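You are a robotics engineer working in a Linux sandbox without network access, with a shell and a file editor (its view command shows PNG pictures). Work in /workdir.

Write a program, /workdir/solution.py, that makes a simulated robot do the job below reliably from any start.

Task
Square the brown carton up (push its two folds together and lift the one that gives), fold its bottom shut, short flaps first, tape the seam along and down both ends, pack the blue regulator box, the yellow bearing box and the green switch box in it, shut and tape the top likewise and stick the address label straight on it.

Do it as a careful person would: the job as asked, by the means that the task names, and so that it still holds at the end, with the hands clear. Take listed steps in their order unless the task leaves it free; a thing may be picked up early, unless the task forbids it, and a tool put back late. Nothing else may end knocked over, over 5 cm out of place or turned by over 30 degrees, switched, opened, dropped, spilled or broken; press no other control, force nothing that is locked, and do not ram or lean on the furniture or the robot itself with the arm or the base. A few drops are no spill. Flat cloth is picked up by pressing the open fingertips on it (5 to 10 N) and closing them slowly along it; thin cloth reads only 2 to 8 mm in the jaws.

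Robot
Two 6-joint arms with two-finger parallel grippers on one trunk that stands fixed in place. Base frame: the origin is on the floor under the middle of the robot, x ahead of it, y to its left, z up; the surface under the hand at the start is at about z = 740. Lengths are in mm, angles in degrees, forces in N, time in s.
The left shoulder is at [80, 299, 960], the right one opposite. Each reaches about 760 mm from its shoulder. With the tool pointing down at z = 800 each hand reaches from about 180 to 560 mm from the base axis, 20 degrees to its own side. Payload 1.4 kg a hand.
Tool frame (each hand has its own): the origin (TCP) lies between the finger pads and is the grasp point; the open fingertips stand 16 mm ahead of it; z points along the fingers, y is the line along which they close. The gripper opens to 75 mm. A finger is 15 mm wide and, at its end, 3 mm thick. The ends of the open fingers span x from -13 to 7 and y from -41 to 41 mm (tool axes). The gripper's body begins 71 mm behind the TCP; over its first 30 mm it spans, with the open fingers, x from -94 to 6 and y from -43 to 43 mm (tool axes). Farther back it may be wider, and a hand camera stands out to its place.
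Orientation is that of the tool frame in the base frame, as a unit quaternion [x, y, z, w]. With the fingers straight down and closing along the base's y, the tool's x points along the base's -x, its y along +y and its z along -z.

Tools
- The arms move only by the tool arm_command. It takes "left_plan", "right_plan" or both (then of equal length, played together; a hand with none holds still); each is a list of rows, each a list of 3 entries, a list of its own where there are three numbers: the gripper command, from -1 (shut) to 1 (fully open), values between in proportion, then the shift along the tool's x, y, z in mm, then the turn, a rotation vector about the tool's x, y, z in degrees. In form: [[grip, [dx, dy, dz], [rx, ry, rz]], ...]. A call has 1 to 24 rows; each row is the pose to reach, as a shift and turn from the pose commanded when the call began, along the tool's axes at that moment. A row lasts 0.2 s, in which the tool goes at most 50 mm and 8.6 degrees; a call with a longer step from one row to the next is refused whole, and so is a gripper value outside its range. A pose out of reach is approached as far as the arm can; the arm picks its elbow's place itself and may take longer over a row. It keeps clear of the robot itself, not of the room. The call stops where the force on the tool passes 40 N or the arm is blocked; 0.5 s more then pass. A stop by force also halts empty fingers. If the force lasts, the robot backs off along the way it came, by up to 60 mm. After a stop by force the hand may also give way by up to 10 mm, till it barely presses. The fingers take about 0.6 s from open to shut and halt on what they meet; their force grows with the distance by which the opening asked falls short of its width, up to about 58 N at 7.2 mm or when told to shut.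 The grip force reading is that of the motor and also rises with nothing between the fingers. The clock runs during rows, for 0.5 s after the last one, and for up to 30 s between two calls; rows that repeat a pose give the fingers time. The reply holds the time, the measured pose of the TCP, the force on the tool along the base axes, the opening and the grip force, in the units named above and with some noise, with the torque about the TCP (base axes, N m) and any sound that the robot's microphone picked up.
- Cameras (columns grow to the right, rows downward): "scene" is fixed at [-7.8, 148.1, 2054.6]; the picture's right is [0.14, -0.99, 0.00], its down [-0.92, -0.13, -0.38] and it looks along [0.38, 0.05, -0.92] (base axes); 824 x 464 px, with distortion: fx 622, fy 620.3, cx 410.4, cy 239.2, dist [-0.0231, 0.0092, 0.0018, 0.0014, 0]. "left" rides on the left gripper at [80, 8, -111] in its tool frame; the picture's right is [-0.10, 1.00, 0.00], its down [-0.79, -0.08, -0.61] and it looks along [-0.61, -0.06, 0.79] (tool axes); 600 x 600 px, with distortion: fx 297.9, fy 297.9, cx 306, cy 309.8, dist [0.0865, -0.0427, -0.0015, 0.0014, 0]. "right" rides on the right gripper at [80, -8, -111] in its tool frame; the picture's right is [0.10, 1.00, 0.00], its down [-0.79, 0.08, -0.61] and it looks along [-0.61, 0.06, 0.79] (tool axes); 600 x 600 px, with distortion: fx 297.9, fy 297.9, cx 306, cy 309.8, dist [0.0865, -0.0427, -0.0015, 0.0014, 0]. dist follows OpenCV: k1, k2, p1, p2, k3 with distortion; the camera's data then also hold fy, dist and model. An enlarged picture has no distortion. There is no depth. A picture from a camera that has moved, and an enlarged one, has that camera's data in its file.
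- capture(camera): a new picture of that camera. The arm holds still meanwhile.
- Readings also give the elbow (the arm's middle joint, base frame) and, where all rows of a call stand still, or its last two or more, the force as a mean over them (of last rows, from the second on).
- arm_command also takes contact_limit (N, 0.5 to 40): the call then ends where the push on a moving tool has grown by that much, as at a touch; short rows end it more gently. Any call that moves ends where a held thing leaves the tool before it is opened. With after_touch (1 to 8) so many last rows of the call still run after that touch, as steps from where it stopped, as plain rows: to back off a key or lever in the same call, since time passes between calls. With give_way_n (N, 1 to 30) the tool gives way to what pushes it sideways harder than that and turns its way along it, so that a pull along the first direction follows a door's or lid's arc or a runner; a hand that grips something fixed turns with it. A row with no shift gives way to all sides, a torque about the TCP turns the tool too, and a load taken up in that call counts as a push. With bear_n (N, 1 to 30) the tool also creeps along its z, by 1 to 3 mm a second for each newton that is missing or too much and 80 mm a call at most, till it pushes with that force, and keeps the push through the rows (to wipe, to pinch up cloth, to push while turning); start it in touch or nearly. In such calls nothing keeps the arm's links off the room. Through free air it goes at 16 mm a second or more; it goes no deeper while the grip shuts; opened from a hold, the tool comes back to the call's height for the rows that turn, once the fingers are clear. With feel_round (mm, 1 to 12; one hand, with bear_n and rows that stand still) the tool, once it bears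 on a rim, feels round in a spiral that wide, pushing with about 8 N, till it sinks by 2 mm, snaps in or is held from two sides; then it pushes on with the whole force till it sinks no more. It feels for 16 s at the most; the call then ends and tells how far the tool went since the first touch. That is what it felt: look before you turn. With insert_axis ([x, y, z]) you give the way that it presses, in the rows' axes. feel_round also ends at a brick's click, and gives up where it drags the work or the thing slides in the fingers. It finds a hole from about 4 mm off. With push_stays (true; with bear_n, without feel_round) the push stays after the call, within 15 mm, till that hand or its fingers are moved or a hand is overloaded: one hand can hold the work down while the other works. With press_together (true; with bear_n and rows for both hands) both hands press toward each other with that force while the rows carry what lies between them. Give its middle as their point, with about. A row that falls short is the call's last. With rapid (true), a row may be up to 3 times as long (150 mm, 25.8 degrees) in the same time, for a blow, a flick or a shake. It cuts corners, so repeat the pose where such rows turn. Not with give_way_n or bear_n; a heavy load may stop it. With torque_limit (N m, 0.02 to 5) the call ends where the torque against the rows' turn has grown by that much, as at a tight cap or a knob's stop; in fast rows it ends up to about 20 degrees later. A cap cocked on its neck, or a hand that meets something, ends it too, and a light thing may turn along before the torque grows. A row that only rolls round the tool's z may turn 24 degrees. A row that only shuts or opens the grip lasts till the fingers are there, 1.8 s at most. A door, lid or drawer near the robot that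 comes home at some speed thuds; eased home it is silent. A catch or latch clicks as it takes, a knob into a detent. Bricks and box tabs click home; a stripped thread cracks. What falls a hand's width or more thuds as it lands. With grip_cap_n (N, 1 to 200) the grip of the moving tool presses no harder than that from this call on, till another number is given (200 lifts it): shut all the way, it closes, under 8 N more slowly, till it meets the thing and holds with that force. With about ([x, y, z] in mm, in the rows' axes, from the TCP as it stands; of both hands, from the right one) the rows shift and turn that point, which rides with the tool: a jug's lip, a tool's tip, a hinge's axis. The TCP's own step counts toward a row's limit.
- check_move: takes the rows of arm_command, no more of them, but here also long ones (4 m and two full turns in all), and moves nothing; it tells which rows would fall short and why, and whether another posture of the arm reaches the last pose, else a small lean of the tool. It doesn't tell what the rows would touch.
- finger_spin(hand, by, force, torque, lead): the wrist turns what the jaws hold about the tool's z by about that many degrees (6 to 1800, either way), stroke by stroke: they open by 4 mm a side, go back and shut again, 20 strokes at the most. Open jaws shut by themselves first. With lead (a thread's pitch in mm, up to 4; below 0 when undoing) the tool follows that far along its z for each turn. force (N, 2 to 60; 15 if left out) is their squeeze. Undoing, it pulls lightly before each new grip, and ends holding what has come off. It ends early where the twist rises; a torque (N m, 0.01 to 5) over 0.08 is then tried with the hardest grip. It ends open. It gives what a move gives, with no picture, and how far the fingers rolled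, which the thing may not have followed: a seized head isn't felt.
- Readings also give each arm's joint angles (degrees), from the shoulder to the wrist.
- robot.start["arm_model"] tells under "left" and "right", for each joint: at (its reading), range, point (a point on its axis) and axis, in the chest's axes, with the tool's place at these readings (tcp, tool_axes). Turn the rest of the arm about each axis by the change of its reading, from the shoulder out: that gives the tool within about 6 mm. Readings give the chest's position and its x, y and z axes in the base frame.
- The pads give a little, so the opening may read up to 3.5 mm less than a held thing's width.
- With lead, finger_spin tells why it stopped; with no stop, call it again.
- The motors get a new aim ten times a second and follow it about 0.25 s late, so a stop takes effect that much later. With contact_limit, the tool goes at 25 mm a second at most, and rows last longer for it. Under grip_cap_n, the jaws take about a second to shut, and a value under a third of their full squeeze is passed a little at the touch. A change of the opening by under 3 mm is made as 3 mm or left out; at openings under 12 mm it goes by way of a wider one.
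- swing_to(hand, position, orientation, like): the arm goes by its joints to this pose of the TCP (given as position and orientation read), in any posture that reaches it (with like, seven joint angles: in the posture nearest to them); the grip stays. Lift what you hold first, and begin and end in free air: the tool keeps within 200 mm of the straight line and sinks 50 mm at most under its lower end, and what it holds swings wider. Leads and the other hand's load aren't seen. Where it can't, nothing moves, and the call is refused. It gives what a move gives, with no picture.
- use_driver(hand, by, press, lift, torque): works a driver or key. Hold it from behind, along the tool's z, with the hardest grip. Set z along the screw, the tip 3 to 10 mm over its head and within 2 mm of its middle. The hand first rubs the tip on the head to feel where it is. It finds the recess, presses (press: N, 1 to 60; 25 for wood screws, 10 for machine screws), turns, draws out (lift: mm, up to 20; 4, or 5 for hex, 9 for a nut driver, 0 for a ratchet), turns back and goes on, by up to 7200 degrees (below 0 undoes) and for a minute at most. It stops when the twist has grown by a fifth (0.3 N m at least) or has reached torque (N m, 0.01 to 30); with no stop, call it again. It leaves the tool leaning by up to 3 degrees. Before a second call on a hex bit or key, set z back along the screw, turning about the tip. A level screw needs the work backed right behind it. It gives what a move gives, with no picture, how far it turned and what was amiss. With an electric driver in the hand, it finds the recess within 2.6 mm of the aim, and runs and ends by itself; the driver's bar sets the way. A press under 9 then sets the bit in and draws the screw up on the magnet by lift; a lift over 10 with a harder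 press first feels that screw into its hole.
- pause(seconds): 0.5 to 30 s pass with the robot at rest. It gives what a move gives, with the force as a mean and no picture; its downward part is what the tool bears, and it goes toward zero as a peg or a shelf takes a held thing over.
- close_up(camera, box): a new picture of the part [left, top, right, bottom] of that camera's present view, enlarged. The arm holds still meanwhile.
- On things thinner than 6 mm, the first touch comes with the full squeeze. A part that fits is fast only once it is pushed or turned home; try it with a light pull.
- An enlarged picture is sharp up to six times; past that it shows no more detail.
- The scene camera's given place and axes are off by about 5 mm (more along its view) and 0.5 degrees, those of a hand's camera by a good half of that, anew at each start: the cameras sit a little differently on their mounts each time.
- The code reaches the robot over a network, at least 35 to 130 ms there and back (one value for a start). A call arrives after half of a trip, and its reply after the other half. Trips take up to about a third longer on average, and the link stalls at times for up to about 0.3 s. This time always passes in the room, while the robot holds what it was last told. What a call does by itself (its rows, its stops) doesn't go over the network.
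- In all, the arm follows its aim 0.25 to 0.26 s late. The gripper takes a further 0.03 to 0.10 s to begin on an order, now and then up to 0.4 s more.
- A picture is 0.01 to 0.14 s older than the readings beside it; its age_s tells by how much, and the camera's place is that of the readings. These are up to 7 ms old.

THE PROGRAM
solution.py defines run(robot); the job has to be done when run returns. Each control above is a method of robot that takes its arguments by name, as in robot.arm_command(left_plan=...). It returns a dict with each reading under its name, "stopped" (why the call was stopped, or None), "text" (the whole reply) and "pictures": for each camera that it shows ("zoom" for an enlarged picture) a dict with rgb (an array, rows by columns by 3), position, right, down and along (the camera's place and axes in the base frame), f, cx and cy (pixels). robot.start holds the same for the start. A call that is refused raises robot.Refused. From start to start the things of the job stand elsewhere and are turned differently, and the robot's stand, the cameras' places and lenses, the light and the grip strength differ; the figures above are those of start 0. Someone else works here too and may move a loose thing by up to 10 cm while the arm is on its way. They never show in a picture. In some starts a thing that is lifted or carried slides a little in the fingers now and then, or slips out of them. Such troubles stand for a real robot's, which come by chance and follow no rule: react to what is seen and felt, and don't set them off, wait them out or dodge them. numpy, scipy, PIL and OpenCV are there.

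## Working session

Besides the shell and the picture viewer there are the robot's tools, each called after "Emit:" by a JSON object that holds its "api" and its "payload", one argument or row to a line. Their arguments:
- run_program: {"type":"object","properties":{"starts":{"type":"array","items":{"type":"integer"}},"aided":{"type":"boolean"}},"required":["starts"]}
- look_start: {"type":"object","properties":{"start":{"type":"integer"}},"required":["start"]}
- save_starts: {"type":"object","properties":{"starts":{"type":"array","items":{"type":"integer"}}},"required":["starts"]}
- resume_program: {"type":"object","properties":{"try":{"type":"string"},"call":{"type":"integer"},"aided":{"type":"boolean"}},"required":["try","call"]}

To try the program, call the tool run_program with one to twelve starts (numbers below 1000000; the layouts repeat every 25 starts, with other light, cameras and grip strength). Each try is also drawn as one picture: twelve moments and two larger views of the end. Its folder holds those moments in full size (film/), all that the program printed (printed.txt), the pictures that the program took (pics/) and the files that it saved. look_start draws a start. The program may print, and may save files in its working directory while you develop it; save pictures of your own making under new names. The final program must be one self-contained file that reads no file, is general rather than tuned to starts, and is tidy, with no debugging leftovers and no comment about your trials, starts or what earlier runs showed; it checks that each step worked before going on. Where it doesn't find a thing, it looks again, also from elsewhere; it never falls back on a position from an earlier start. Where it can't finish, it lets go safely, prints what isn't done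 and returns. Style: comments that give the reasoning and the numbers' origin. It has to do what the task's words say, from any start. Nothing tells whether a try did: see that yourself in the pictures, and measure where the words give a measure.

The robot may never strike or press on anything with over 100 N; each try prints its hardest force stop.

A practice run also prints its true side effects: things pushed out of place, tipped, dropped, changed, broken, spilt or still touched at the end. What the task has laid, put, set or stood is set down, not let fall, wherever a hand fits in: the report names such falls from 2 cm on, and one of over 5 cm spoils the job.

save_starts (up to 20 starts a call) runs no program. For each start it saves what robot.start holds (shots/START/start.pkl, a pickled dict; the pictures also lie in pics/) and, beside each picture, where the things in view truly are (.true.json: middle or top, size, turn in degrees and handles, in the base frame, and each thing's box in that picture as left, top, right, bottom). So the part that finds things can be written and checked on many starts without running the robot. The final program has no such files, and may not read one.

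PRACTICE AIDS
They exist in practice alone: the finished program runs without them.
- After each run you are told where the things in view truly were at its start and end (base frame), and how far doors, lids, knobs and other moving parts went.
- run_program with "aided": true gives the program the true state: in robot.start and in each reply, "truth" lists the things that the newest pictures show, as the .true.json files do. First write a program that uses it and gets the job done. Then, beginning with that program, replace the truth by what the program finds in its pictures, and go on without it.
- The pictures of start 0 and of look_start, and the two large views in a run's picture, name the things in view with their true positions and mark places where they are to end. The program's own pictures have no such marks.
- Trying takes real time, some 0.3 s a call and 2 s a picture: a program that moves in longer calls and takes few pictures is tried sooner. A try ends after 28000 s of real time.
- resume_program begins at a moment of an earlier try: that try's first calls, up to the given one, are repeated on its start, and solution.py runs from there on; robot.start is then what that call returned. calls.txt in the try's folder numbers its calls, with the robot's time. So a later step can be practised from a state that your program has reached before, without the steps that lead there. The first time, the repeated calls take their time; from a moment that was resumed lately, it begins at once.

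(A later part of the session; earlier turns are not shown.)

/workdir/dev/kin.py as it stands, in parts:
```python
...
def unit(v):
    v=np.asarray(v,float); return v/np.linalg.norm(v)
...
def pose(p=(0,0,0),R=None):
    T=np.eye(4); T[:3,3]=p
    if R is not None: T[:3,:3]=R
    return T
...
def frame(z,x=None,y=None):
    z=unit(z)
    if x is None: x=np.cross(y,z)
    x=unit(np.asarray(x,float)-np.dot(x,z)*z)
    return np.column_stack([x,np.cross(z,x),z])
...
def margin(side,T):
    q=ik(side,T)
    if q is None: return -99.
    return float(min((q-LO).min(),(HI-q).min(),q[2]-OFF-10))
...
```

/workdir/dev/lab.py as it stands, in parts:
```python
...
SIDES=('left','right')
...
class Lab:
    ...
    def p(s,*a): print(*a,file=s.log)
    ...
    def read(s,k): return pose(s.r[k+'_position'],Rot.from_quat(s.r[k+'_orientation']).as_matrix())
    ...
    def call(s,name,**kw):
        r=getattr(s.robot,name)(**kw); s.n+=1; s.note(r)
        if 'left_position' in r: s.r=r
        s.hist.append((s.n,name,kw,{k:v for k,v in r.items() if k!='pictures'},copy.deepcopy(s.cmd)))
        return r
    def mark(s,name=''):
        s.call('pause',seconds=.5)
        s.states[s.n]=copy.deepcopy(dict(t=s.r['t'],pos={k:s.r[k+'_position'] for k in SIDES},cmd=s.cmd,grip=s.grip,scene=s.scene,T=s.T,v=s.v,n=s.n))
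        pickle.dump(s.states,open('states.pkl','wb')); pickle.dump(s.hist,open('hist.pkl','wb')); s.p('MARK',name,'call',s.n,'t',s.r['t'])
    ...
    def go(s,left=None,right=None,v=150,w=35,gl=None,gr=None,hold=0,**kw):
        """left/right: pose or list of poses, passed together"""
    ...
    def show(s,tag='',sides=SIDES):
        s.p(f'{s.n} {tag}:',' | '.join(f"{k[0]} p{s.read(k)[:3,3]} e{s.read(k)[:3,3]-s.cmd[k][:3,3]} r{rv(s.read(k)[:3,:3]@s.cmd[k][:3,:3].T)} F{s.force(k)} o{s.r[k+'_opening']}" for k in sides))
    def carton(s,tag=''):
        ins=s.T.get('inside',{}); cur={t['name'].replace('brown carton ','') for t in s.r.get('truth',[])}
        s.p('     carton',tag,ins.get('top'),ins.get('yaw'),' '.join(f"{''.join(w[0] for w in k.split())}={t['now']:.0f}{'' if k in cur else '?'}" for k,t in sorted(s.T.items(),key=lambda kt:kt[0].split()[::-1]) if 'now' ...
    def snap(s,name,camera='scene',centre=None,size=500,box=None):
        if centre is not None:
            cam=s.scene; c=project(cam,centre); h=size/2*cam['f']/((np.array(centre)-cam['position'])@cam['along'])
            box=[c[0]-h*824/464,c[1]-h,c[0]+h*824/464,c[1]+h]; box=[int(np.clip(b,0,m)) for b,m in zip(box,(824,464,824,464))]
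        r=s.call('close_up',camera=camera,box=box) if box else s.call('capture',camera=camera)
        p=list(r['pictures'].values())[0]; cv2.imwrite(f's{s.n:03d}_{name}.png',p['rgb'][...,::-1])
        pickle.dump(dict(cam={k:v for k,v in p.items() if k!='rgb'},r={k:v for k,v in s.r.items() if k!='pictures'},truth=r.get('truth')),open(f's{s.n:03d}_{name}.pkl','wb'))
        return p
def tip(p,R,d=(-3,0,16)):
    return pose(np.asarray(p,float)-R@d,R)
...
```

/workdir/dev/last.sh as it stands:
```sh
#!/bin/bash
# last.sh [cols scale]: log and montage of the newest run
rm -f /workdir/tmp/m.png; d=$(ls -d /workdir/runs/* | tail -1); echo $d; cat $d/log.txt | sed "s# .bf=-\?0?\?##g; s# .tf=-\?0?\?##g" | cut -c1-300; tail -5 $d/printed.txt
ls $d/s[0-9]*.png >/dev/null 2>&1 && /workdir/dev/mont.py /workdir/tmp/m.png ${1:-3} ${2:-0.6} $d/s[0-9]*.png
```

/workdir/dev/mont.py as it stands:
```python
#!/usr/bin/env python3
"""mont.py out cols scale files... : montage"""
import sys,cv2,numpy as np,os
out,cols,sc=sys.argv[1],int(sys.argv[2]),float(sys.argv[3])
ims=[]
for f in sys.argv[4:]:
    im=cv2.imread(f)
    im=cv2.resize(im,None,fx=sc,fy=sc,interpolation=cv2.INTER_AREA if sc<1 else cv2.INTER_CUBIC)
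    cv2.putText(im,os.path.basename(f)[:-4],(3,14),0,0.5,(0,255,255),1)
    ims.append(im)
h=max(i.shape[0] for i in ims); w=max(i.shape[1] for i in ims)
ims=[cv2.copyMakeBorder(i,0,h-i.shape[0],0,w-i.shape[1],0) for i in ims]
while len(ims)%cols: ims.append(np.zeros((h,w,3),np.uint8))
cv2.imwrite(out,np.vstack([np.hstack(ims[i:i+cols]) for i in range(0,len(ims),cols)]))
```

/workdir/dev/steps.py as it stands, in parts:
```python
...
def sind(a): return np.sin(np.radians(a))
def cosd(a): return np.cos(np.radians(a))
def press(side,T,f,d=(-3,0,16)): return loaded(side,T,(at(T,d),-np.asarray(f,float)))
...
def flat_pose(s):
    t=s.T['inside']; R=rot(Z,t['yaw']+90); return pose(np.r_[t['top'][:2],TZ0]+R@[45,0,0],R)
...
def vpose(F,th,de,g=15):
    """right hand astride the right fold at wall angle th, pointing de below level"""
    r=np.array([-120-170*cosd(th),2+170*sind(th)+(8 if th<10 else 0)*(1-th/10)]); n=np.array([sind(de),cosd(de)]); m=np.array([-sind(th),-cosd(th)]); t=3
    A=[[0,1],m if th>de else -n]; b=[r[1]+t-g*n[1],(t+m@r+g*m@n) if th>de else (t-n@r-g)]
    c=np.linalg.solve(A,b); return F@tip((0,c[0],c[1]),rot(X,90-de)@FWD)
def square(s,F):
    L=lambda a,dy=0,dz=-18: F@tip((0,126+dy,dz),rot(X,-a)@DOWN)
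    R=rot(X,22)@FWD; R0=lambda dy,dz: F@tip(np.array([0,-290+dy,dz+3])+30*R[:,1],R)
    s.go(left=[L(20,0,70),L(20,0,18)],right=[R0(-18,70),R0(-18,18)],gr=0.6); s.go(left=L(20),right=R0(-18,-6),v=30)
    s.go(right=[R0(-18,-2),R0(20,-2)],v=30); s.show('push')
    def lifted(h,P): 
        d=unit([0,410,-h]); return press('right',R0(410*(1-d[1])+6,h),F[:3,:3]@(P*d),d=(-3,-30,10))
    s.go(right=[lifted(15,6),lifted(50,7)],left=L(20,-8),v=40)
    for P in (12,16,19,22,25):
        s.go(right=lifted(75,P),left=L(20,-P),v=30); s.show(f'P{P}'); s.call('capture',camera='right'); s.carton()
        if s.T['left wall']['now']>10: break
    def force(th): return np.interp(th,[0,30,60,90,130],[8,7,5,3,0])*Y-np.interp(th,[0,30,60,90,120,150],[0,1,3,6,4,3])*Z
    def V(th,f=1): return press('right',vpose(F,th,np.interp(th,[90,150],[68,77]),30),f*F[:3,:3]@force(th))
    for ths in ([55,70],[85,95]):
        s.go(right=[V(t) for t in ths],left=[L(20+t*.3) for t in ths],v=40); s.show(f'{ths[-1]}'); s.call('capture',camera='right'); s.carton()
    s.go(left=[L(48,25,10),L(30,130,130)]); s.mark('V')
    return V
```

Emit:
{"api": "resume_program", "payload": {
  "try": "020_start0",
  "call": 13,
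  "aided": true
}}

```text
start 0: the program ran to its end; ended at 64 s after 39 calls; force stops 0; side effects: none; picture: runs/023_start0/film.png
truly, at the start (base frame, mm): blue regulator box middle [582.0, 418.0, 760.0], turned 102.0 degrees; brown carton inside top [410.0, 175.0, 828.0], turned -90.0 degrees; yellow bearing box middle [358.0, 490.0, 755.0], turned -133.0 degrees; green switch box middle [677.0, 339.0, 757.0], turned 87.0 degrees; address label middle [690.0, -60.0, 815.0], turned -90.0 degrees; brown carton back bottom flap middle [361.0, 5.0, 752.0], turned to 0.0 degrees (shut 90.0, open 0.0); brown carton back wall middle [455.0, 5.0, 752.0], turned to 178.0 degrees (shut 90.0, open 0.0); brown carton left bottom flap middle [365.0, 210.0, 749.0], turned to 0.0 degrees (shut 90.0, open 0.0); brown carton front bottom flap middle [361.0, 175.0, 742.0], turned to 0.0 degrees (shut 90.0, open 0.0); brown carton left wall middle [455.0, 210.0, 749.0], turned to 2.0 degrees (shut 90.0, open 0.0); brown carton back top flap middle [549.0, 5.0, 752.0], turned to 0.0 degrees (shut 90.0, open 0.0); red tape gun middle [499.0, -246.0, 769.0], turned 10.0 degrees; brown carton left top flap middle [545.0, 210.0, 749.0], turned to 0.0 degrees (shut 90.0, open 0.0); brown carton front top flap middle [549.0, 175.0, 742.0], turned to 0.0 degrees (shut 90.0, open 0.0)
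truly, at the end (base frame, mm): brown carton middle [451.0, 241.0, 742.0], turned -95.0 degrees; blue regulator box middle [582.0, 418.0, 760.0], turned 102.0 degrees; brown carton inside top [407.0, 245.0, 829.0], turned -95.0 degrees; yellow bearing box middle [358.0, 490.0, 755.0], turned -133.0 degrees; green switch box middle [677.0, 339.0, 757.0], turned 87.0 degrees; address label middle [690.0, -60.0, 815.0], turned -90.0 degrees; brown carton left wall middle [454.0, 276.0, 749.0], turned to 2.0 degrees (shut 90.0, open 0.0); brown carton left bottom flap middle [365.0, 283.0, 748.0], turned to 0.5 degrees (shut 90.0, open 0.0); brown carton front bottom flap middle [358.0, 248.0, 742.0], turned to -0.1 degrees (shut 90.0, open 0.0); brown carton left top flap middle [544.0, 269.0, 748.0], turned to 0.1 degrees (shut 90.0, open 0.0); brown carton front top flap middle [545.0, 234.0, 742.0], turned to 0.1 degrees (shut 90.0, open 0.0); brown carton right wall middle [435.0, 36.0, 745.0], turned to 2.0 degrees (shut 90.0, open 0.0); brown carton back wall middle [438.0, 72.0, 752.0], turned to 178.0 degrees (shut 90.0, open 0.0); brown carton back bottom flap middle [345.0, 79.0, 751.0], turned to 0.4 degrees (shut 90.0, open 0.0); brown carton right top flap middle [525.0, 30.0, 745.0], turned to -0.0 degrees (shut 90.0, open 0.0); brown carton right bottom flap middle [346.0, 44.0, 745.0], turned to -0.1 degrees (shut 90.0, open 0.0)
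truly, parts that move: brown carton back bottom flap turns from 90 (shut) to 0 (open) degrees: 0 at the start, 0 to 0.4 on the way, 0.4 at the end; brown carton back wall turns from 90 (shut) to 0 (open) degrees: 178 at the start, 177.9 to 178 on the way, 178 at the end; brown carton left bottom flap turns from 90 (shut) to 0 (open) degrees: 0 at the start, 0 to 0.5 on the way, 0.5 at the end; brown carton front bottom flap turns from 90 (shut) to 0 (open) degrees: 0 at the start, -0.2 to 0.1 on the way, -0.1 at the end; brown carton left wall turns from 90 (shut) to 0 (open) degrees: 2 at the start, 2 to 2.1 on the way, 2 at the end; brown carton back top flap turns from 90 (shut) to 0 (open) degrees: 0 at the start, 0 to 0.4 on the way, 0.4 at the end; brown carton left top flap turns from 90 (shut) to 0 (open) degrees: 0 at the start, -0.1 to 0.1 on the way, 0.1 at the end; brown carton front top flap turns from 90 (shut) to 0 (open) degrees: 0 at the start, 0 to 0.5 on the way, 0.1 at the end
```

```bash
cd /workdir && sed -i 's/cut -c1-330/sed "s# .bf=-\\?0?\\?##g; s# .tf=-\\?0?\\?##g" | cut -c1-300/' dev/last.sh; dev/last.sh 2 0.5
```

```text
/workdir/runs/023_start0
resumed from /workdir/runs/020_start0/states.pkl 13
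16 push: l p[436.5 209.2 755. ] e[ 2.2 -0.5 18. ] r[-0.3 -0.5  0.3] F[-3.3  0.9  7.4] o0.0 | r p[ 426.1 -192.3  767.4] e[  3.7 -23.3   2.2] r[-3.7 -0.2 -2. ] F[-2.7 -7.5  7.2] o59.8
18 P12: l p[436.7 207.9 755.3] e[ 2.6 10.2 18.3] r[ 0.1 -0.   0.8] F[-1.7  5.5  9. ] o0.0 | r p[ 414.3 -171.1  835.5] e[  2.5 -44.4 -21.9] r[-9.9  0.4 -4.4] F[  2.5 -11.   -2.2] o60.5
     carton  [388.0, 99.0, 846.0] -92.0 bw=178 lw=2 rw=2?
20 P16: l p[436.4 207.7 755. ] e[ 2.4 14.  18. ] r[0.7 0.1 1.1] F[-0.9  5.8  8.3] o0.0 | r p[ 408.7 -135.2  851.1] e[  2.  -23.9 -12.5] r[-4.9  0.8 -3.2] F[-3.3 -5.4  3.8] o59.8
     carton  [388.0, 115.0, 860.0] -92.0 bw=178 lw=2 rw=2
22 P19: l p[436.4 207.4 755. ] e[ 2.4 16.7 18. ] r[1.1 0.1 1.1] F[-2.8  7.3 10.2] o0.0 | r p[ 403.7 -112.3  861.9] e[  1.3 -12.1  -6.7] r[-2.4  0.4 -1.7] F[-1.1 -2.5  0.6] o59.8
     carton  [388.0, 121.0, 865.0] -92.0 bw=178 lw=2 rw=2
24 P22: l p[436.6 206.8 755. ] e[ 2.7 19.1 18. ] r[1.8 0.1 1.1] F[-2.7  7.6  9.6] o0.0 | r p[ 402.3 -109.8  864. ] e[  4.6 -20.3  -9.8] r[-4.4  0.5 -3.2] F[-1.7 -6.5  1.8] o60.1
     carton  [388.0, 122.0, 865.0] -92.0 bw=178 lw=2 rw=2
26 P25: l p[436.6 206.6 755. ] e[ 2.7 21.9 18. ] r[2.3 0.2 1.1] F[-4.   8.2 10.7] o0.0 | r p[ 400.4 -106.9  867.6] e[  7.8 -27.7 -11.7] r[-5.3  0.6 -4.3] F[-0.6 -9.2  2.6] o60.1
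     carton  [388.0, 122.0, 865.0] -93.0 bw=178 lw=2 rw=2
28 70: l p[438.  214.1 753.4] e[ 3.6 -0.6 19.3] r[-1.9  0.2  1.4] F[-1.2  1.5  5.6] o0.0 | r p[411.5 -87.6 907.6] e[ -2.5 -27.3   8.4] r[-1.9  1.4 -0.3] F[ -3.8 -14.9   7.3] o61.4
     carton  [389.0, 143.0, 876.0] -92.0 bw=178 lw=2 rw=2
30 95: l p[439.1 216.2 752.2] e[ 4.7 -0.  19.6] r[-1.8  0.7  1.7] F[-1.   1.8  4.5] o0.0 | r p[413.6 -64.1 937.7] e[  2.6 -55.7  41.5] r[-4.3 -0.4 -1. ] F[ -5.2 -25.4  19.6] o62.9
     carton  [391.0, 159.0, 883.0] -92.0 bw=178 lw=2 rw=2
   !! 32 stopped in row 7 (right hand): the held thing left the tool; the commanded pose is now the measured one
MARK V call 33 t 47.8
34 125: r p[423.1  59.7 884.4] e[ 6.   1.  13.9] r[ 1.7 -1.2 -0.4] F[-7.  -7.4 -1.5] o59.5
     carton [432.   92.2 878.9] [407.0, 245.0, 829.0] -95.0 bw=178 lw=2 rw=2
36 135: r p[424.6  77.9 867.7] e[ 6.4  1.  15. ] r[ 1.6 -1.2 -0.4] F[-1.8 -2.6  0. ] o59.5
     carton [433.5 110.2 861.1] [407.0, 245.0, 829.0] -95.0 bw=178 lw=2 rw=2?
38 142: r p[425.1  89.  853.7] e[ 6.1  0.3 14.9] r[ 1.5 -1.  -0.5] F[-5.8 -5.7 -0.6] o59.5
     carton [434.  121.2 846.6] [407.0, 245.0, 829.0] -95.0 bw=178 lw=2 rw=2?
40 146: r p[424.9  94.4 844.7] e[ 5.6  0.1 14.5] r[ 1.5 -1.  -0.3] F[-2.8 -4.6  0.2] o59.5
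     carton [433.7 126.5 837.3] [407.0, 245.0, 829.0] -95.0 bw=178 lw=2 rw=2?
42 149: r p[425.5  98.9 838.6] e[ 5.9  1.2 15.1] r[ 1.5 -1.   0. ] F[-7.1 -8.9 -0.7] o59.5
     carton [434.2 131.  831.1] [407.0, 245.0, 829.0] -95.0 bw=178 lw=2 rw=2?
44 152: r p[425.7  99.6 831.8] e[ 6.1  0.1 15.8] r[ 1.4 -0.9 -0.4] F[-1.6 -3.   1.2] o59.5
     carton [434.6 131.7 824.1] [407.0, 245.0, 829.0] -95.0 bw=178 lw=2 rw=2?
46 155: r p[428.2 102.5 827.5] e[ 8.7  2.6 19.4] r[ 1.8 -1.3 -0.3] F[4.1 3.4 1.8] o59.5
     carton [437.1 134.6 820.1] [407.0, 245.0, 829.0] -95.0 bw=178 lw=2 rw=2?
     carton  [407.0, 245.0, 829.0] -95.0 bw=178 lw=2 rw=2?
MARK squared call 52 t 64.3
```

View /workdir/tmp/m.png

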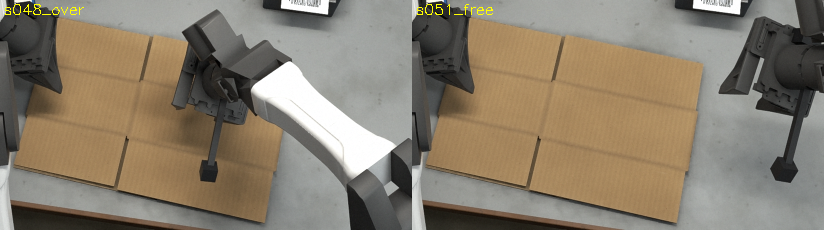

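```bash
cd /workdir && cat > solution.py <<'E'
import sys; sys.path.insert(0,'/workdir/dev')
from steps import *
def run(robot):
    s=Lab(robot); F=s.v['F']
    for aL,aR,h in ((40,10,30),(20,10,30),(55,10,30),(40,20,30),(40,0,30),(40,10,80),(40,10,5)):
        L=lambda dy=0,dz=0: F@tip((0,127+dy,dz),rot(X,-aL)@DOWN)
        R=lambda dy,dz: F@tip((0,-290+dy,dz),rot(X,aR)@DOWN)
        s.go(left=[L(0,50),L(0,18)],right=[R(-22,50),R(-22,18)],gr=-1,gl=-1); s.go(left=L(0,-16),right=R(-22,-6),v=30)
        s.go(right=[R(-22,-2),R(12,-2)],v=30)
        def lifted(h,P):
            d=unit([0,410,-h]); return dict(right=press('right',R(410*(1-d[1])+2,h),F[:3,:3]@(P*d-0.0*Z),d=(-3,0,10)),left=press('left',L(),F[:3,:3]@(-.7*P*Y-6*Z)))
        s.go(**lifted(h/2,5),v=40); s.go(**lifted(h,6),v=40); out=[]
        for P in (9,12,15,18,21,24):
            s.go(**lifted(h,P),v=30); s.call('capture',camera='left'); s.call('capture',camera='right')
            th=max(s.T[k]['now'] if 'left' in k else 180-s.T[k]['now'] for k in ('left wall','back wall')); M=s.read('right'); tp=at(M,(-3,0,16))
            out.append(f"P{P}:F{-s.force('right')[1]:.0f} y{tp[1]:.0f} z{tp[2]-740:.0f} a{np.degrees(np.arcsin(M[1,2])):.0f} th{th:.1f}")
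            if th>6: break
        s.p((aL,aR,h),' | '.join(out))
        s.go(**lifted(h,4),v=60); s.go(**lifted(3,3),v=40); s.go(right=R(-25,5),left=L(12,5),v=50); s.go(right=R(-25,60),left=L(12,60))
        s.call('capture',camera='scene'); F=flat_pose(s); s.carton()
        if s.T['left wall']['now']>2.5: break
E
```

```text
(no output)
```

Emit:
{"api": "resume_program", "payload": {
  "try": "020_start0",
  "call": 13,
  "aided": true
}}

```text
start 0: the program ran to its end; ended at 154 s after 153 calls; force stops 0; side effects: none; picture: runs/024_start0/film.png
truly, at the start (base frame, mm): blue regulator box middle [582.0, 418.0, 760.0], turned 102.0 degrees; brown carton inside top [410.0, 175.0, 828.0], turned -90.0 degrees; yellow bearing box middle [358.0, 490.0, 755.0], turned -133.0 degrees; green switch box middle [677.0, 339.0, 757.0], turned 87.0 degrees; address label middle [690.0, -60.0, 815.0], turned -90.0 degrees; brown carton back bottom flap middle [361.0, 5.0, 752.0], turned to 0.0 degrees (shut 90.0, open 0.0); brown carton back wall middle [455.0, 5.0, 752.0], turned to 178.0 degrees (shut 90.0, open 0.0); brown carton left bottom flap middle [365.0, 210.0, 749.0], turned to 0.0 degrees (shut 90.0, open 0.0); brown carton front bottom flap middle [361.0, 175.0, 742.0], turned to 0.0 degrees (shut 90.0, open 0.0); brown carton left wall middle [455.0, 210.0, 749.0], turned to 2.0 degrees (shut 90.0, open 0.0); brown carton back top flap middle [549.0, 5.0, 752.0], turned to 0.0 degrees (shut 90.0, open 0.0); red tape gun middle [499.0, -246.0, 769.0], turned 10.0 degrees; brown carton left top flap middle [545.0, 210.0, 749.0], turned to 0.0 degrees (shut 90.0, open 0.0); brown carton front top flap middle [549.0,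 175.0, 742.0], turned to 0.0 degrees (shut 90.0, open 0.0)
truly, at the end (base frame, mm): brown carton middle [445.0, 127.0, 742.0], turned -90.0 degrees; blue regulator box middle [582.0, 418.0, 760.0], turned 102.0 degrees; brown carton inside top [401.0, 127.0, 828.0], turned -90.0 degrees; yellow bearing box middle [358.0, 490.0, 755.0], turned -133.0 degrees; green switch box middle [677.0, 339.0, 757.0], turned 87.0 degrees; address label middle [690.0, -60.0, 815.0], turned -90.0 degrees; brown carton left wall middle [445.0, 162.0, 750.0], turned to 3.1 degrees (shut 90.0, open 0.0); brown carton right wall middle [446.0, -78.0, 746.0], turned to 3.1 degrees (shut 90.0, open 0.0); brown carton left bottom flap middle [355.0, 162.0, 750.0], turned to 0.0 degrees (shut 90.0, open 0.0); brown carton left top flap middle [535.0, 163.0, 750.0], turned to 0.0 degrees (shut 90.0, open 0.0); brown carton right bottom flap middle [356.0, -78.0, 746.0], turned to -0.0 degrees (shut 90.0, open 0.0); brown carton back wall middle [446.0, -43.0, 755.0], turned to 176.9 degrees (shut 90.0, open 0.0); brown carton front bottom flap middle [351.0, 127.0, 742.0], turned to 0.0 degrees (shut 90.0, open 0.0); brown carton front top flap middle [539.0, 128.0, 742.0], turned to 0.0 degrees (shut 90.0, open 0.0); brown carton back bottom flap middle [352.0, -43.0, 755.0], turned to 0.1 degrees (shut 90.0, open 0.0); brown carton back top flap middle [540.0, -42.0, 755.0], turned to 0.1 degrees (shut 90.0, open 0.0)
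truly, parts that move: brown carton back bottom flap turns from 90 (shut) to 0 (open) degrees: 0 at the start, 0 to 0.1 on the way, 0.1 at the end; brown carton back wall turns from 90 (shut) to 0 (open) degrees: 178 at the start, 153.1 to 178 on the way, 176.9 at the end; brown carton left bottom flap turns from 90 (shut) to 0 (open) degrees: 0 at the start, 0 to 0 on the way, 0 at the end; brown carton front bottom flap turns from 90 (shut) to 0 (open) degrees: 0 at the start, 0 to 0.1 on the way, 0 at the end; brown carton left wall turns from 90 (shut) to 0 (open) degrees: 2 at the start, 2 to 26.9 on the way, 3.1 at the end; brown carton back top flap turns from 90 (shut) to 0 (open) degrees: 0 at the start, 0 to 0.1 on the way, 0.1 at the end; brown carton left top flap turns from 90 (shut) to 0 (open) degrees: 0 at the start, 0 to 0 on the way, 0 at the end; brown carton front top flap turns from 90 (shut) to 0 (open) degrees: 0 at the start, 0 to 0.1 on the way, 0 at the end
```

```bash
cd /workdir && dev/last.sh 2 0.5
```

```text
/workdir/runs/024_start0
resumed from /workdir/runs/020_start0/states.pkl 13
(40, 10, 30) P9:F6 y-199 z26 a12 th2.0 | P12:F10 y-198 z26 a12 th2.0 | P15:F11 y-197 z26 a12 th2.0 | P18:F14 y-196 z26 a12 th2.0 | P21:F16 y-194 z27 a13 th2.0 | P24:F19 y-191 z27 a13 th2.0
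     carton  [393.0, 88.0, 828.0] -91.0 bw=178 lw=2 rw=2
(20, 10, 30) P9:F7 y-190 z25 a11 th2.0 | P12:F8 y-190 z25 a12 th2.0 | P15:F11 y-189 z26 a12 th2.0 | P18:F13 y-188 z26 a12 th2.0 | P21:F17 y-186 z26 a12 th2.0 | P24:F18 y-185 z26 a12 th2.0
     carton  [394.0, 94.0, 828.0] -90.0 bw=178 lw=2 rw=2
(55, 10, 30) P9:F6 y-184 z23 a11 th2.0 | P12:F9 y-183 z25 a11 th2.0 | P15:F10 y-182 z25 a12 th2.0 | P18:F14 y-180 z26 a12 th2.0 | P21:F16 y-178 z26 a12 th2.0 | P24:F18 y-174 z27 a13 th10.4
     carton  [395.0, 103.0, 828.0] -90.0 bw=178 lw=2 rw=2
(40, 20, 30) P9:F6 y-173 z27 a22 th2.0 | P12:F8 y-172 z26 a22 th2.0 | P15:F12 y-171 z27 a22 th2.0 | P18:F14 y-169 z27 a22 th2.0 | P21:F16 y-168 z28 a23 th2.0 | P24:F20 y-167 z28 a23 th2.0
     carton  [397.0, 111.0, 828.0] -90.0 bw=178 lw=2 rw=2
(40, 0, 30) P9:F6 y-166 z24 a2 th2.0 | P12:F9 y-164 z26 a2 th2.0 | P15:F11 y-163 z26 a2 th2.0 | P18:F14 y-160 z26 a3 th9.8
     carton  [398.0, 119.0, 828.0] -90.0 bw=178 lw=2 rw=2
(40, 10, 80) P9:F5 y-150 z74 a12 th2.0 | P12:F9 y-149 z74 a12 th3.3 | P15:F10 y-137 z78 a15 th26.9
     carton  [401.0, 127.0, 828.0] -90.0 bw=177 lw=3 rw=3
```

```bash
cd /workdir
python - <<'E'
p='dev/steps.py'; t=open(p).read()
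t=t[:t.index('def square')]+'''def peek(s,tag,sides=('right',)):
    s.show(tag,sides); s.call('capture',camera='scene'); s.carton()
def square(s,F):
    Rf=F[:3,:3]
    L=lambda a=45,dy=0,dz=0: F@tip((0,127+dy,dz),rot(X,-a)@DOWN)
    Lp=lambda P,a=45: press('left',L(a),Rf@(-.7*P*Y-6*Z))
    R=lambda dy,dz,a=8: F@tip((0,-290+dy,dz+2),rot(X,a)@FWD)
    s.go(left=[L(dz=70),L(dz=18)],right=[R(-22,70),R(-22,18)],gr=-1,gl=-1); s.go(left=L(dz=-16),right=R(-22,-6),v=30)
    s.go(right=[R(-22,-2),R(12,-2)],v=30)
    def lifted(h,P):
        d=unit([0,410,-h]); return dict(right=press('right',R(410*(1-d[1])+2,h),Rf@(P*d),d=(-3,0,10)),left=Lp(P))
    s.go(**lifted(40,5),v=40); s.go(**lifted(80,6),v=40)
    for P in (10,13,16,20):
        s.go(**lifted(80,P),v=30); peek(s,f'P{P}')
        if s.T['left wall']['now']>10: break
    def arc(th,P):
        c=np.array([0,170*(1-cosd(th)),170*sind(th)]); d=unit([0,410-c[1],-c[2]])
        return press('right',R(c[1]+2,c[2]-np.interp(th,[30,80],[0,14]),np.interp(th,[30,80],[8,-8])),Rf@(P*d),d=(-3,0,10))
    for ths in ([40,55],[70,85],[95,105]):
        s.go(right=[arc(t,5) for t in ths],left=Lp(4,50),v=50); peek(s,f'{ths[-1]}')
    s.go(right=[arc(t,0) for t in (90,75,60,45,35)]+[R(-5,150)],v=80); peek(s,'rest')
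    s.mark('opened')
def overfold(s,F,th0):
    Rf=F[:3,:3]
    def force(th): return np.interp(th,[0,30,60,90,130],[4,4,5,3,0])*Y-np.interp(th,[0,30,60,90,120,150],[0,1,3,6,4,3])*Z
    def V(th,f=1): return press('right',vpose(F,th,np.interp(th,[90,150],[64,77]),30),f*Rf@force(th))
    s.go(right=pose((0,-20,35))@V(th0,0),gr=0.6); s.go(right=[pose((0,-15,0))@V(th0,0),V(th0,0),V(th0+5,1)],v=50)
    s.go(right=[V(t) for t in np.linspace(th0+10,95,5)],v=50); peek(s,'V95')
    L=lambda a=45,dy=0,dz=0: F@tip((0,127+dy,dz),rot(X,-a)@DOWN)
    s.go(left=[L(50,25,10),L(30,130,130)])
    return V
'''
open(p,'w').write(t)
E
cat > solution.py <<'E'
import sys; sys.path.insert(0,'/workdir/dev')
from steps import *
def run(robot):
    s=Lab(robot); F=s.v['F']
    square(s,F); F=s.v['F']=flat_pose(s)
    V=overfold(s,F,s.T['left wall']['now']); s.mark('V')
    for ths in ([110,125],[135],[142],[146],[149],[152],[155]):
        s.go(right=[V(t) for t in ths],v=40); peek(s,f"{ths[-1]} {at(s.read('right'),(-3,30,16))}")
        if s.T['left wall']['now']>149.5: break
    s.snap('over',centre=at(F,(0,0,80)),size=350); F2=flat_pose(s); D=pose(F2[:3,3]-F[:3,3])
    W=[D@V(t,0) for t in (135,120,105,90)]+[D@pose((0,-40,60))@V(85,0)]
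    if s.go(right=W,v=60): s.go(right=W[-1],v=60)
    s.snap('free',centre=at(F,(0,0,80)),size=350); s.carton()
    s.mark('squared')
E
```

```text
(no output)
```

Emit:
{"api": "resume_program", "payload": {
  "try": "020_start0",
  "call": 13,
  "aided": true
}}

```text
start 0: the program ran to its end; ended at 81 s after 47 calls; force stops 0; side effects: none; picture: runs/025_start0/film.png
truly, at the start (base frame, mm): blue regulator box middle [582.0, 418.0, 760.0], turned 102.0 degrees; brown carton inside top [410.0, 175.0, 828.0], turned -90.0 degrees; yellow bearing box middle [358.0, 490.0, 755.0], turned -133.0 degrees; green switch box middle [677.0, 339.0, 757.0], turned 87.0 degrees; address label middle [690.0, -60.0, 815.0], turned -90.0 degrees; brown carton back bottom flap middle [361.0, 5.0, 752.0], turned to 0.0 degrees (shut 90.0, open 0.0); brown carton back wall middle [455.0, 5.0, 752.0], turned to 178.0 degrees (shut 90.0, open 0.0); brown carton left bottom flap middle [365.0, 210.0, 749.0], turned to 0.0 degrees (shut 90.0, open 0.0); brown carton front bottom flap middle [361.0, 175.0, 742.0], turned to 0.0 degrees (shut 90.0, open 0.0); brown carton left wall middle [455.0, 210.0, 749.0], turned to 2.0 degrees (shut 90.0, open 0.0); brown carton back top flap middle [549.0, 5.0, 752.0], turned to 0.0 degrees (shut 90.0, open 0.0); red tape gun middle [499.0, -246.0, 769.0], turned 10.0 degrees; brown carton left top flap middle [545.0, 210.0, 749.0], turned to 0.0 degrees (shut 90.0, open 0.0); brown carton front top flap middle [549.0, 175.0, 742.0], turned to 0.0 degrees (shut 90.0, open 0.0)
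truly, at the end (base frame, mm): brown carton middle [449.0, 103.0, 742.0], turned -91.0 degrees; blue regulator box middle [582.0, 418.0, 760.0], turned 102.0 degrees; brown carton inside top [405.0, 103.0, 828.0], turned -91.0 degrees; green switch box middle [677.0, 339.0, 757.0], turned 87.0 degrees; address label middle [690.0, -60.0, 815.0], turned -90.0 degrees; brown carton left wall middle [450.0, 227.0, 829.0], turned to 91.2 degrees (shut 90.0, open 0.0); brown carton right wall middle [448.0, -17.0, 829.0], turned to 91.2 degrees (shut 90.0, open 0.0); brown carton left bottom flap middle [360.0, 227.0, 829.0], turned to 0.0 degrees (shut 90.0, open 0.0); brown carton right bottom flap middle [358.0, -16.0, 829.0], turned to -0.0 degrees (shut 90.0, open 0.0); brown carton back wall middle [449.0, 107.0, 915.0], turned to 88.8 degrees (shut 90.0, open 0.0); brown carton right top flap middle [538.0, -18.0, 829.0], turned to -0.0 degrees (shut 90.0, open 0.0); brown carton left top flap middle [540.0, 226.0, 829.0], turned to 0.0 degrees (shut 90.0, open 0.0); brown carton back bottom flap middle [355.0, 107.0, 915.0], turned to 0.0 degrees (shut 90.0, open 0.0); brown carton back top flap middle [543.0, 106.0, 915.0], turned to 0.0 degrees (shut 90.0, open 0.0); brown carton front bottom flap middle [355.0, 104.0, 742.0], turned to 0.2 degrees (shut 90.0, open 0.0); brown carton front top flap middle [543.0, 102.0, 742.0], turned to 0.9 degrees (shut 90.0, open 0.0)
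truly, parts that move: brown carton back bottom flap turns from 90 (shut) to 0 (open) degrees: 0 at the start, 0 to 0 on the way, 0 at the end; brown carton back wall turns from 90 (shut) to 0 (open) degrees: 178 at the start, 45 to 178 on the way, 88.8 at the end; brown carton left bottom flap turns from 90 (shut) to 0 (open) degrees: 0 at the start, 0 to 0 on the way, 0 at the end; brown carton front bottom flap turns from 90 (shut) to 0 (open) degrees: 0 at the start, 0 to 0.2 on the way, 0.2 at the end; brown carton left wall turns from 90 (shut) to 0 (open) degrees: 2 at the start, 2 to 135 on the way, 91.2 at the end; brown carton back top flap turns from 90 (shut) to 0 (open) degrees: 0 at the start, 0 to 0 on the way, 0 at the end; brown carton left top flap turns from 90 (shut) to 0 (open) degrees: 0 at the start, 0 to 0 on the way, 0 at the end; brown carton front top flap turns from 90 (shut) to 0 (open) degrees: 0 at the start, 0 to 1 on the way, 0.9 at the end
```

```bash
cd /workdir && dev/last.sh 2 0.5
```

```text
/workdir/runs/025_start0
resumed from /workdir/runs/020_start0/states.pkl 13
19 P10: r p[ 418.5 -194.6  831.6] e[ -0.6 -36.3 -11.2] r[-7.7  0.7 -3.1] F[ 0.8 -7.6 -1.2] o0.0
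     carton  [392.0, 104.0, 848.0] -92.0 bw=178 lw=2
21 P13: r p[ 418.5 -193.3  831.8] e[  1.3 -48.4 -14. ] r[-10.4   0.5  -4.2] F[ -0.8 -11.6   0.2] o0.0
     carton  [392.0, 105.0, 848.0] -92.0 bw=178 lw=2
23 P16: r p[ 418.4 -192.6  832. ] e[  3.5 -60.8 -17.2] r[-13.1   0.1  -5.4] F[  0.2 -12.4   0.4] o0.0
     carton  [392.0, 105.0, 848.0] -92.0 bw=178 lw=2
25 P20: r p[ 418.3 -190.3  832.4] e[  7.3 -75.5 -21.9] r[-16.5  -0.3  -6.8] F[  1.1 -16.    0.7] o0.0
     carton  [393.0, 106.0, 848.0] -92.0 bw=178 lw=2
27 55: r p[ 417.6 -170.2  887.8] e[ -5.4 -57.4   0. ] r[-11.5   1.3  -2.9] F[ -5.9 -13.5   1.4] o0.0
     carton  [394.0, 123.0, 861.0] -92.0 bw=178 lw=2
29 85: r p[422.9 -41.1 911.8] e[ -0.9 -14.1   6.6] r[-2.1 -0.1 -0. ] F[-4.3 -6.   1.4] o0.0
     carton  [390.0, 88.0, 830.0] -91.0 bw=93 lw=87
31 105: r p[423.9  21.9 902.1] e[ 0.7 -8.7  4.9] r[-1.2 -0.  -0.3] F[-1.5 -1.8  0.7] o0.0
     carton  [391.0, 88.0, 830.0] -91.0 bw=70 lw=110 rw=110?
33 rest: r p[ 418.5 -219.6  901. ] e[-3.  -1.1 -4.9] r[-0.2  0.9 -0.4] F[ 0.1  0.3 -1.6] o0.0
     carton  [390.0, 89.0, 828.0] -91.0 bw=141 lw=39 rw=39
MARK opened call 35 t 53.0
38 V95: r p[420.7   6.9 918.5] e[10.6  8.8 25.7] r[ 4.  -3.4 -0.1] F[-2.3 -1.9  5.2] o60.1
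     carton  [391.0, 88.0, 830.0] -91.0 ftf=1 bw=84 lw=96 rw=96?
MARK V call 41 t 64.0
42 125 [431.8 113.8 888.8]: r p[423.4  80.8 891.6] e[ 6.5 14.4 22.8] r[ 4.9 -1.8  0.5] F[-0.4  0.7  3.3] o59.8
     carton  [391.0, 89.0, 828.0] -91.0 ftf=1 bw=54 lw=126 rw=126
44 135 [431.4 130.7 871.4]: r p[423.   97.9 875.6] e[ 4.9 12.7 24. ] r[ 4.8 -1.4  0.4] F[-0.7 -0.5  4.2] o59.8
     carton  [391.0, 87.0, 828.0] -91.0 ftf=1 bw=45 lw=135 rw=135
46 142 [434.6 139.3 870.7]: r p[426.1 106.6 875.5] e[ 7.1  9.  37.4] r[ 4.8 -2.2  0.4] F[-6.8 -8.1  6.4] o59.5
     carton  [396.0, 94.0, 828.0] -91.0 ftf=1 bw=45 lw=135 rw=135
48 146 [438.9 148.1 870.4]: r p[430.2 115.4 875.1] e[10.8 11.8 45.4] r[ 5.6 -2.6  0.3] F[-6.2 -9.5  8.1] o59.5
     carton  [400.0, 102.0, 828.0] -91.0 ftf=1 bw=45 lw=135 rw=135
50 149 [439.5 149.4 870.1]: r p[430.8 116.8 875.1] e[11.1  9.3 52. ] r[ 5.5 -2.5  0.2] F[-7.  -9.9 10. ] o59.5
     carton  [401.0, 103.0, 828.0] -91.0 ftf=1 bw=45 lw=135 rw=135
52 152 [441.8 152.2 870. ]: r p[433.  119.6 874.8] e[13.3 10.1 59.1] r[ 6.  -2.8  0.2] F[-6.  -8.4 13.1] o59.5
     carton  [404.0, 105.0, 828.0] -91.0 ftf=1 bw=45 lw=135 rw=135
54 155 [442.  152.5 869.6]: r p[433.2 119.9 874.4] e[13.6 10.1 66.7] r[ 5.9 -2.8  0.2] F[-1.  -4.6 15.3] o59.5
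     carton  [404.0, 105.0, 828.0] -91.0 ftf=1 bw=45 lw=135 rw=135
     carton  [405.0, 103.0, 828.0] -91.0 ftf=1 bw=89 lw=91 rw=91
MARK squared call 60 t 80.9
```

View /workdir/tmp/m.png

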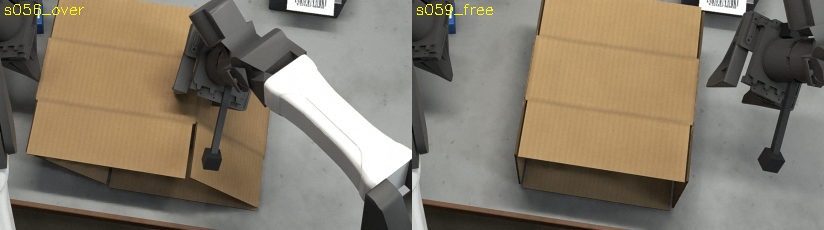

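```bash
cd /workdir && for r in 010 011; do tail -n +5 runs/${r}_start0/solution.py; grep -E 'carton|MARK' runs/${r}_start0/log.txt | sed "s# .bf=-\?0?\?##g; s# .tf=-\?0?\?##g" | cut -c1-120; done; tail -12 runs/012_start0/calls.txt | cut -c1-100; tail -22 runs/025_start0/calls.txt | cut -c1-60
```

```text
    RR=rot(X,60)@DOWN
    s.go(left=tip((455,303,728),rot(X,-58)@DOWN))
    def P(a): return np.array([455,-85,744])+170*np.array([0,1-np.cos(np.radians(a)),np.sin(np.radians(a))])
    for y,z in ((20,890),(85,895),(30,890),(105,895),(30,890),(125,890),(30,890)):
        s.go(right=tip((455,y,z),RR),v=50); s.show(f'y{y}',['right']); s.carton()
        if y<50:
            s.call('pause',seconds=4); s.carton('after 4s')
    s.mark('sq')
    s.go(left=tip((455,345,800),rot(X,-58)@DOWN)); s.go(left=pose((300,450,950),DOWN)); s.carton()
    s.snap('a',centre=(455,130,820),size=450)
    s.mark('free')
    # fold the back bottom flap (on top) down
    R=rot(X,30)@DOWN
    s.go(right=[tip((400,20,980),RR),tip((340,170,980),R)])
    for a in (20,45,70,90):
        p=np.array([402,170,915])+62*np.array([-np.cos(np.radians(a)),0,-np.sin(np.radians(a))])
        s.go(right=tip(p,R),v=40); s.show(f'flap{a}',['right']); s.carton()
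    s.snap('a',centre=(455,130,820),size=450)
    s.go(right=[s.shift('right',-X*90),tip((300,170,980),R)]); s.carton(); s.call('pause',seconds=5); s.carton()
    s.snap('a',centre=(455,130,820),size=450)
    s.mark()
     carton  [409.0, 193.0, 829.0] -90.0 bw=111 lw=69 rw=87?
     carton after 4s [409.0, 193.0, 829.0] -90.0 bw=112 lw=68 rw=87?
     carton  [409.0, 192.0, 829.0] -90.0 bw=90 lw=90 rw=87?
     carton  [409.0, 193.0, 829.0] -90.0 bw=107 lw=73 rw=87?
     carton after 4s [409.0, 193.0, 829.0] -90.0 bw=107 lw=73 rw=87?
     carton  [409.0, 192.0, 830.0] -90.0 bw=83 lw=97 rw=87?
     carton  [409.0, 193.0, 829.0] -90.0 bw=107 lw=73 rw=87?
     carton after 4s [409.0, 193.0, 829.0] -90.0 bw=107 lw=73 rw=87?
     carton  [409.0, 192.0, 830.0] -90.0 bw=76 lw=104 rw=87?
     carton  [409.0, 193.0, 829.0] -90.0 bw=107 lw=73 rw=87?
     carton after 4s [409.0, 193.0, 829.0] -90.0 bw=107 lw=73 rw=87?
MARK sq call 32 t 59.5
     carton  [397.0, 214.0, 828.0] -85.0 bw=142 lw=38 rw=87?
MARK free call 36 t 64.3
     carton  [397.0, 214.0, 828.0] -85.0 bw=142 lw=38 rw=38
     carton  [397.0, 214.0, 828.0] -85.0 bw=142 lw=38 rw=38
     carton  [397.0, 214.0, 828.0] -85.0 bw=142 lw=38 rw=38
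     carton  [397.0, 214.0, 828.0] -85.0 bw=142 lw=38 rw=38
     carton  [395.0, 215.0, 828.0] -85.0 bw=147 lw=33 rw=38?
     carton  [395.0, 215.0, 828.0] -85.0 bw=147 lw=33 rw=38?
MARK  call 46 t 82.7
    def P(a):
        a=np.radians(a); return tip(np.array([455,82,742])+155*np.array([0,-np.cos(a),np.sin(a)]),rot(X,min(65,10+np.degrees(a)*.7))@DOWN)
    cur=70
    def to(a):
        nonlocal cur
        s.go(right=[P(b) for b in np.linspace(cur,a,int(abs(a-cur)/10)+2)[1:]],v=80); cur=a; s.show(f'a{a}',['right']); s.carton()
    to(25); to(105); s.call('pause',seconds=25); to(25); to(125); s.snap('a',centre=(455,130,820),size=450); to(25); s.call('pause',seconds=10); s.carton()
    to(125);to(25); to(92)
    s.mark()
     carton  [409.0, 193.0, 829.0] -90.0 bw=154 lw=26 rw=26
     carton  [409.0, 193.0, 829.0] -90.0 bw=94 lw=86 rw=86
     carton  [409.0, 193.0, 829.0] -90.0 bw=142 lw=38 rw=38
     carton  [399.0, 274.0, 885.0] -93.0 bw=119 lw=61 rw=61
     carton  [399.0, 274.0, 885.0] -93.0 bw=142 lw=38 rw=38
     carton  [399.0, 274.0, 885.0] -93.0 bw=142 lw=38 rw=38
     carton  [398.0, 274.0, 885.0] -93.0 bw=119 lw=61 rw=61
     carton  [398.0, 274.0, 885.0] -93.0 bw=142 lw=38 rw=38
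     carton  [398.0, 274.0, 885.0] -93.0 bw=106 lw=74 rw=74
MARK  call 44 t 131.1
52 145.2 s arm_command
53 148.4 s arm_command
54 149.8 s arm_command
55 150.9 s pause
56 153.2 s arm_command
57 153.3 s close_up
58 156.4 s arm_command
59 159.0 s arm_command
60 160.7 s arm_command
61 164.3 s pause
62 164.4 s close_up
63 165.6 s pause
39 60.7 s capture
40 62.9 s arm_command
41 64.0 s pause
42 66.8 s arm_command
43 66.8 s capture
44 68.3 s arm_command
45 68.4 s capture
46 69.6 s arm_command
47 69.7 s capture
48 70.8 s arm_command
49 70.8 s capture
50 71.6 s arm_command
51 71.7 s capture
52 72.5 s arm_command
53 72.6 s capture
54 73.4 s arm_command
55 73.4 s capture
56 73.5 s close_up
57 79.0 s arm_command
58 79.7 s arm_command
59 79.8 s close_up
60 80.9 s pause
```

```bash
cd /workdir
cat > dev/t_turn.py <<'E'
from steps import *
def hand(side,beta,flat,psi):
    sg=1 if side=='right' else -1
    z=np.array([0,sg*sind(beta),-cosd(beta)]); x=np.array([0,sg*cosd(beta),sind(beta)])*flat
    R=rot(Y,psi)@frame(z,x); return R
def T(side,c,beta,flat,psi):
    sg=1 if side=='right' else -1
    return tip(np.array(c)-sg*124*Y,hand(side,beta,flat,psi))
for flat in (1,-1):
  for beta in (40,50,60,70):
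    for y0 in (0,60):
      out=[]
      for x,z in ((400,828),(450,828),(450,880),(450,930),(400,900),(500,900)):
        ok=[psi for psi in range(-100,100,5) if min(margin(k,T(k,(x,y0,z),beta,flat,psi)) for k in SIDES)>4]
        out.append(f"{x},{z}:{(ok[0],ok[-1]) if ok else None}")
      print(flat,beta,y0,*out)
E
cd dev; python t_turn.py
```

```text
1 40 0 400,828:(-60, 40) 450,828:(-65, 30) 450,880:(-75, 25) 450,930:(-80, 20) 400,900:(-70, 30) 500,900:(-80, 15)
1 40 60 400,828:(-60, 35) 450,828:(-65, 25) 450,880:(-75, 20) 450,930:(-80, 15) 400,900:(-75, 25) 500,900:(-85, 10)
1 50 0 400,828:(-65, 45) 450,828:(-70, 35) 450,880:(-75, 30) 450,930:(-85, 20) 400,900:(-75, 35) 500,900:(-85, 15)
1 50 60 400,828:(-60, 35) 450,828:(-70, 25) 450,880:(-75, 20) 450,930:(-85, 15) 400,900:(-75, 25) 500,900:(-85, 10)
1 60 0 400,828:(-65, 50) 450,828:(-75, 40) 450,880:(-80, 35) 450,930:(-85, 25) 400,900:(-75, 40) 500,900:(-90, 20)
1 60 60 400,828:(-60, 35) 450,828:(-70, 30) 450,880:(-80, 20) 450,930:(-85, 15) 400,900:(-75, 25) 500,900:(-90, 10)
1 70 0 400,828:(-70, 55) 450,828:(-80, 40) 450,880:(-85, 35) 450,930:(-90, 30) 400,900:(-80, 45) 500,900:(-95, 25)
1 70 60 400,828:(-65, 0) 450,828:(-75, 25) 450,880:(-85, 20) 450,930:(-90, 10) 400,900:(-75, 0) 500,900:(-90, 5)
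-1 40 0 400,828:(-60, 35) 450,828:(-65, 25) 450,880:(-70, 20) 450,930:(-80, 15) 400,900:(-70, 25) 500,900:(-80, 10)
-1 40 60 400,828:(-60, 30) 450,828:(-65, 20) 450,880:(-70, 15) 450,930:(-80, 10) 400,900:(-65, 20) 500,900:(-80, 5)
-1 50 0 400,828:(-60, 35) 450,828:(-65, 30) 450,880:(-70, 25) 450,930:(-80, 15) 400,900:(-70, 30) 500,900:(-80, 10)
-1 50 60 400,828:(-60, 30) 450,828:(-65, 20) 450,880:(-70, 15) 450,930:(-80, 10) 400,900:(-70, 20) 500,900:(-80, 5)
-1 60 0 400,828:(-60, 40) 450,828:(-65, 30) 450,880:(-70, 25) 450,930:(-80, 20) 400,900:(-70, 30) 500,900:(-80, 15)
-1 60 60 400,828:(-55, 30) 450,828:(-65, 20) 450,880:(-70, 15) 450,930:(-80, 10) 400,900:(-70, 20) 500,900:(-80, 5)
-1 70 0 400,828:(-60, 45) 450,828:(-65, 35) 450,880:(-75, 30) 450,930:(-80, 25) 400,900:(-70, 35) 500,900:(-85, 20)
-1 70 60 400,828:(-55, 30) 450,828:(-65, 20) 450,880:(-70, 15) 450,930:(-80, 5) 400,900:(-70, 15) 500,900:(-85, 5)
```

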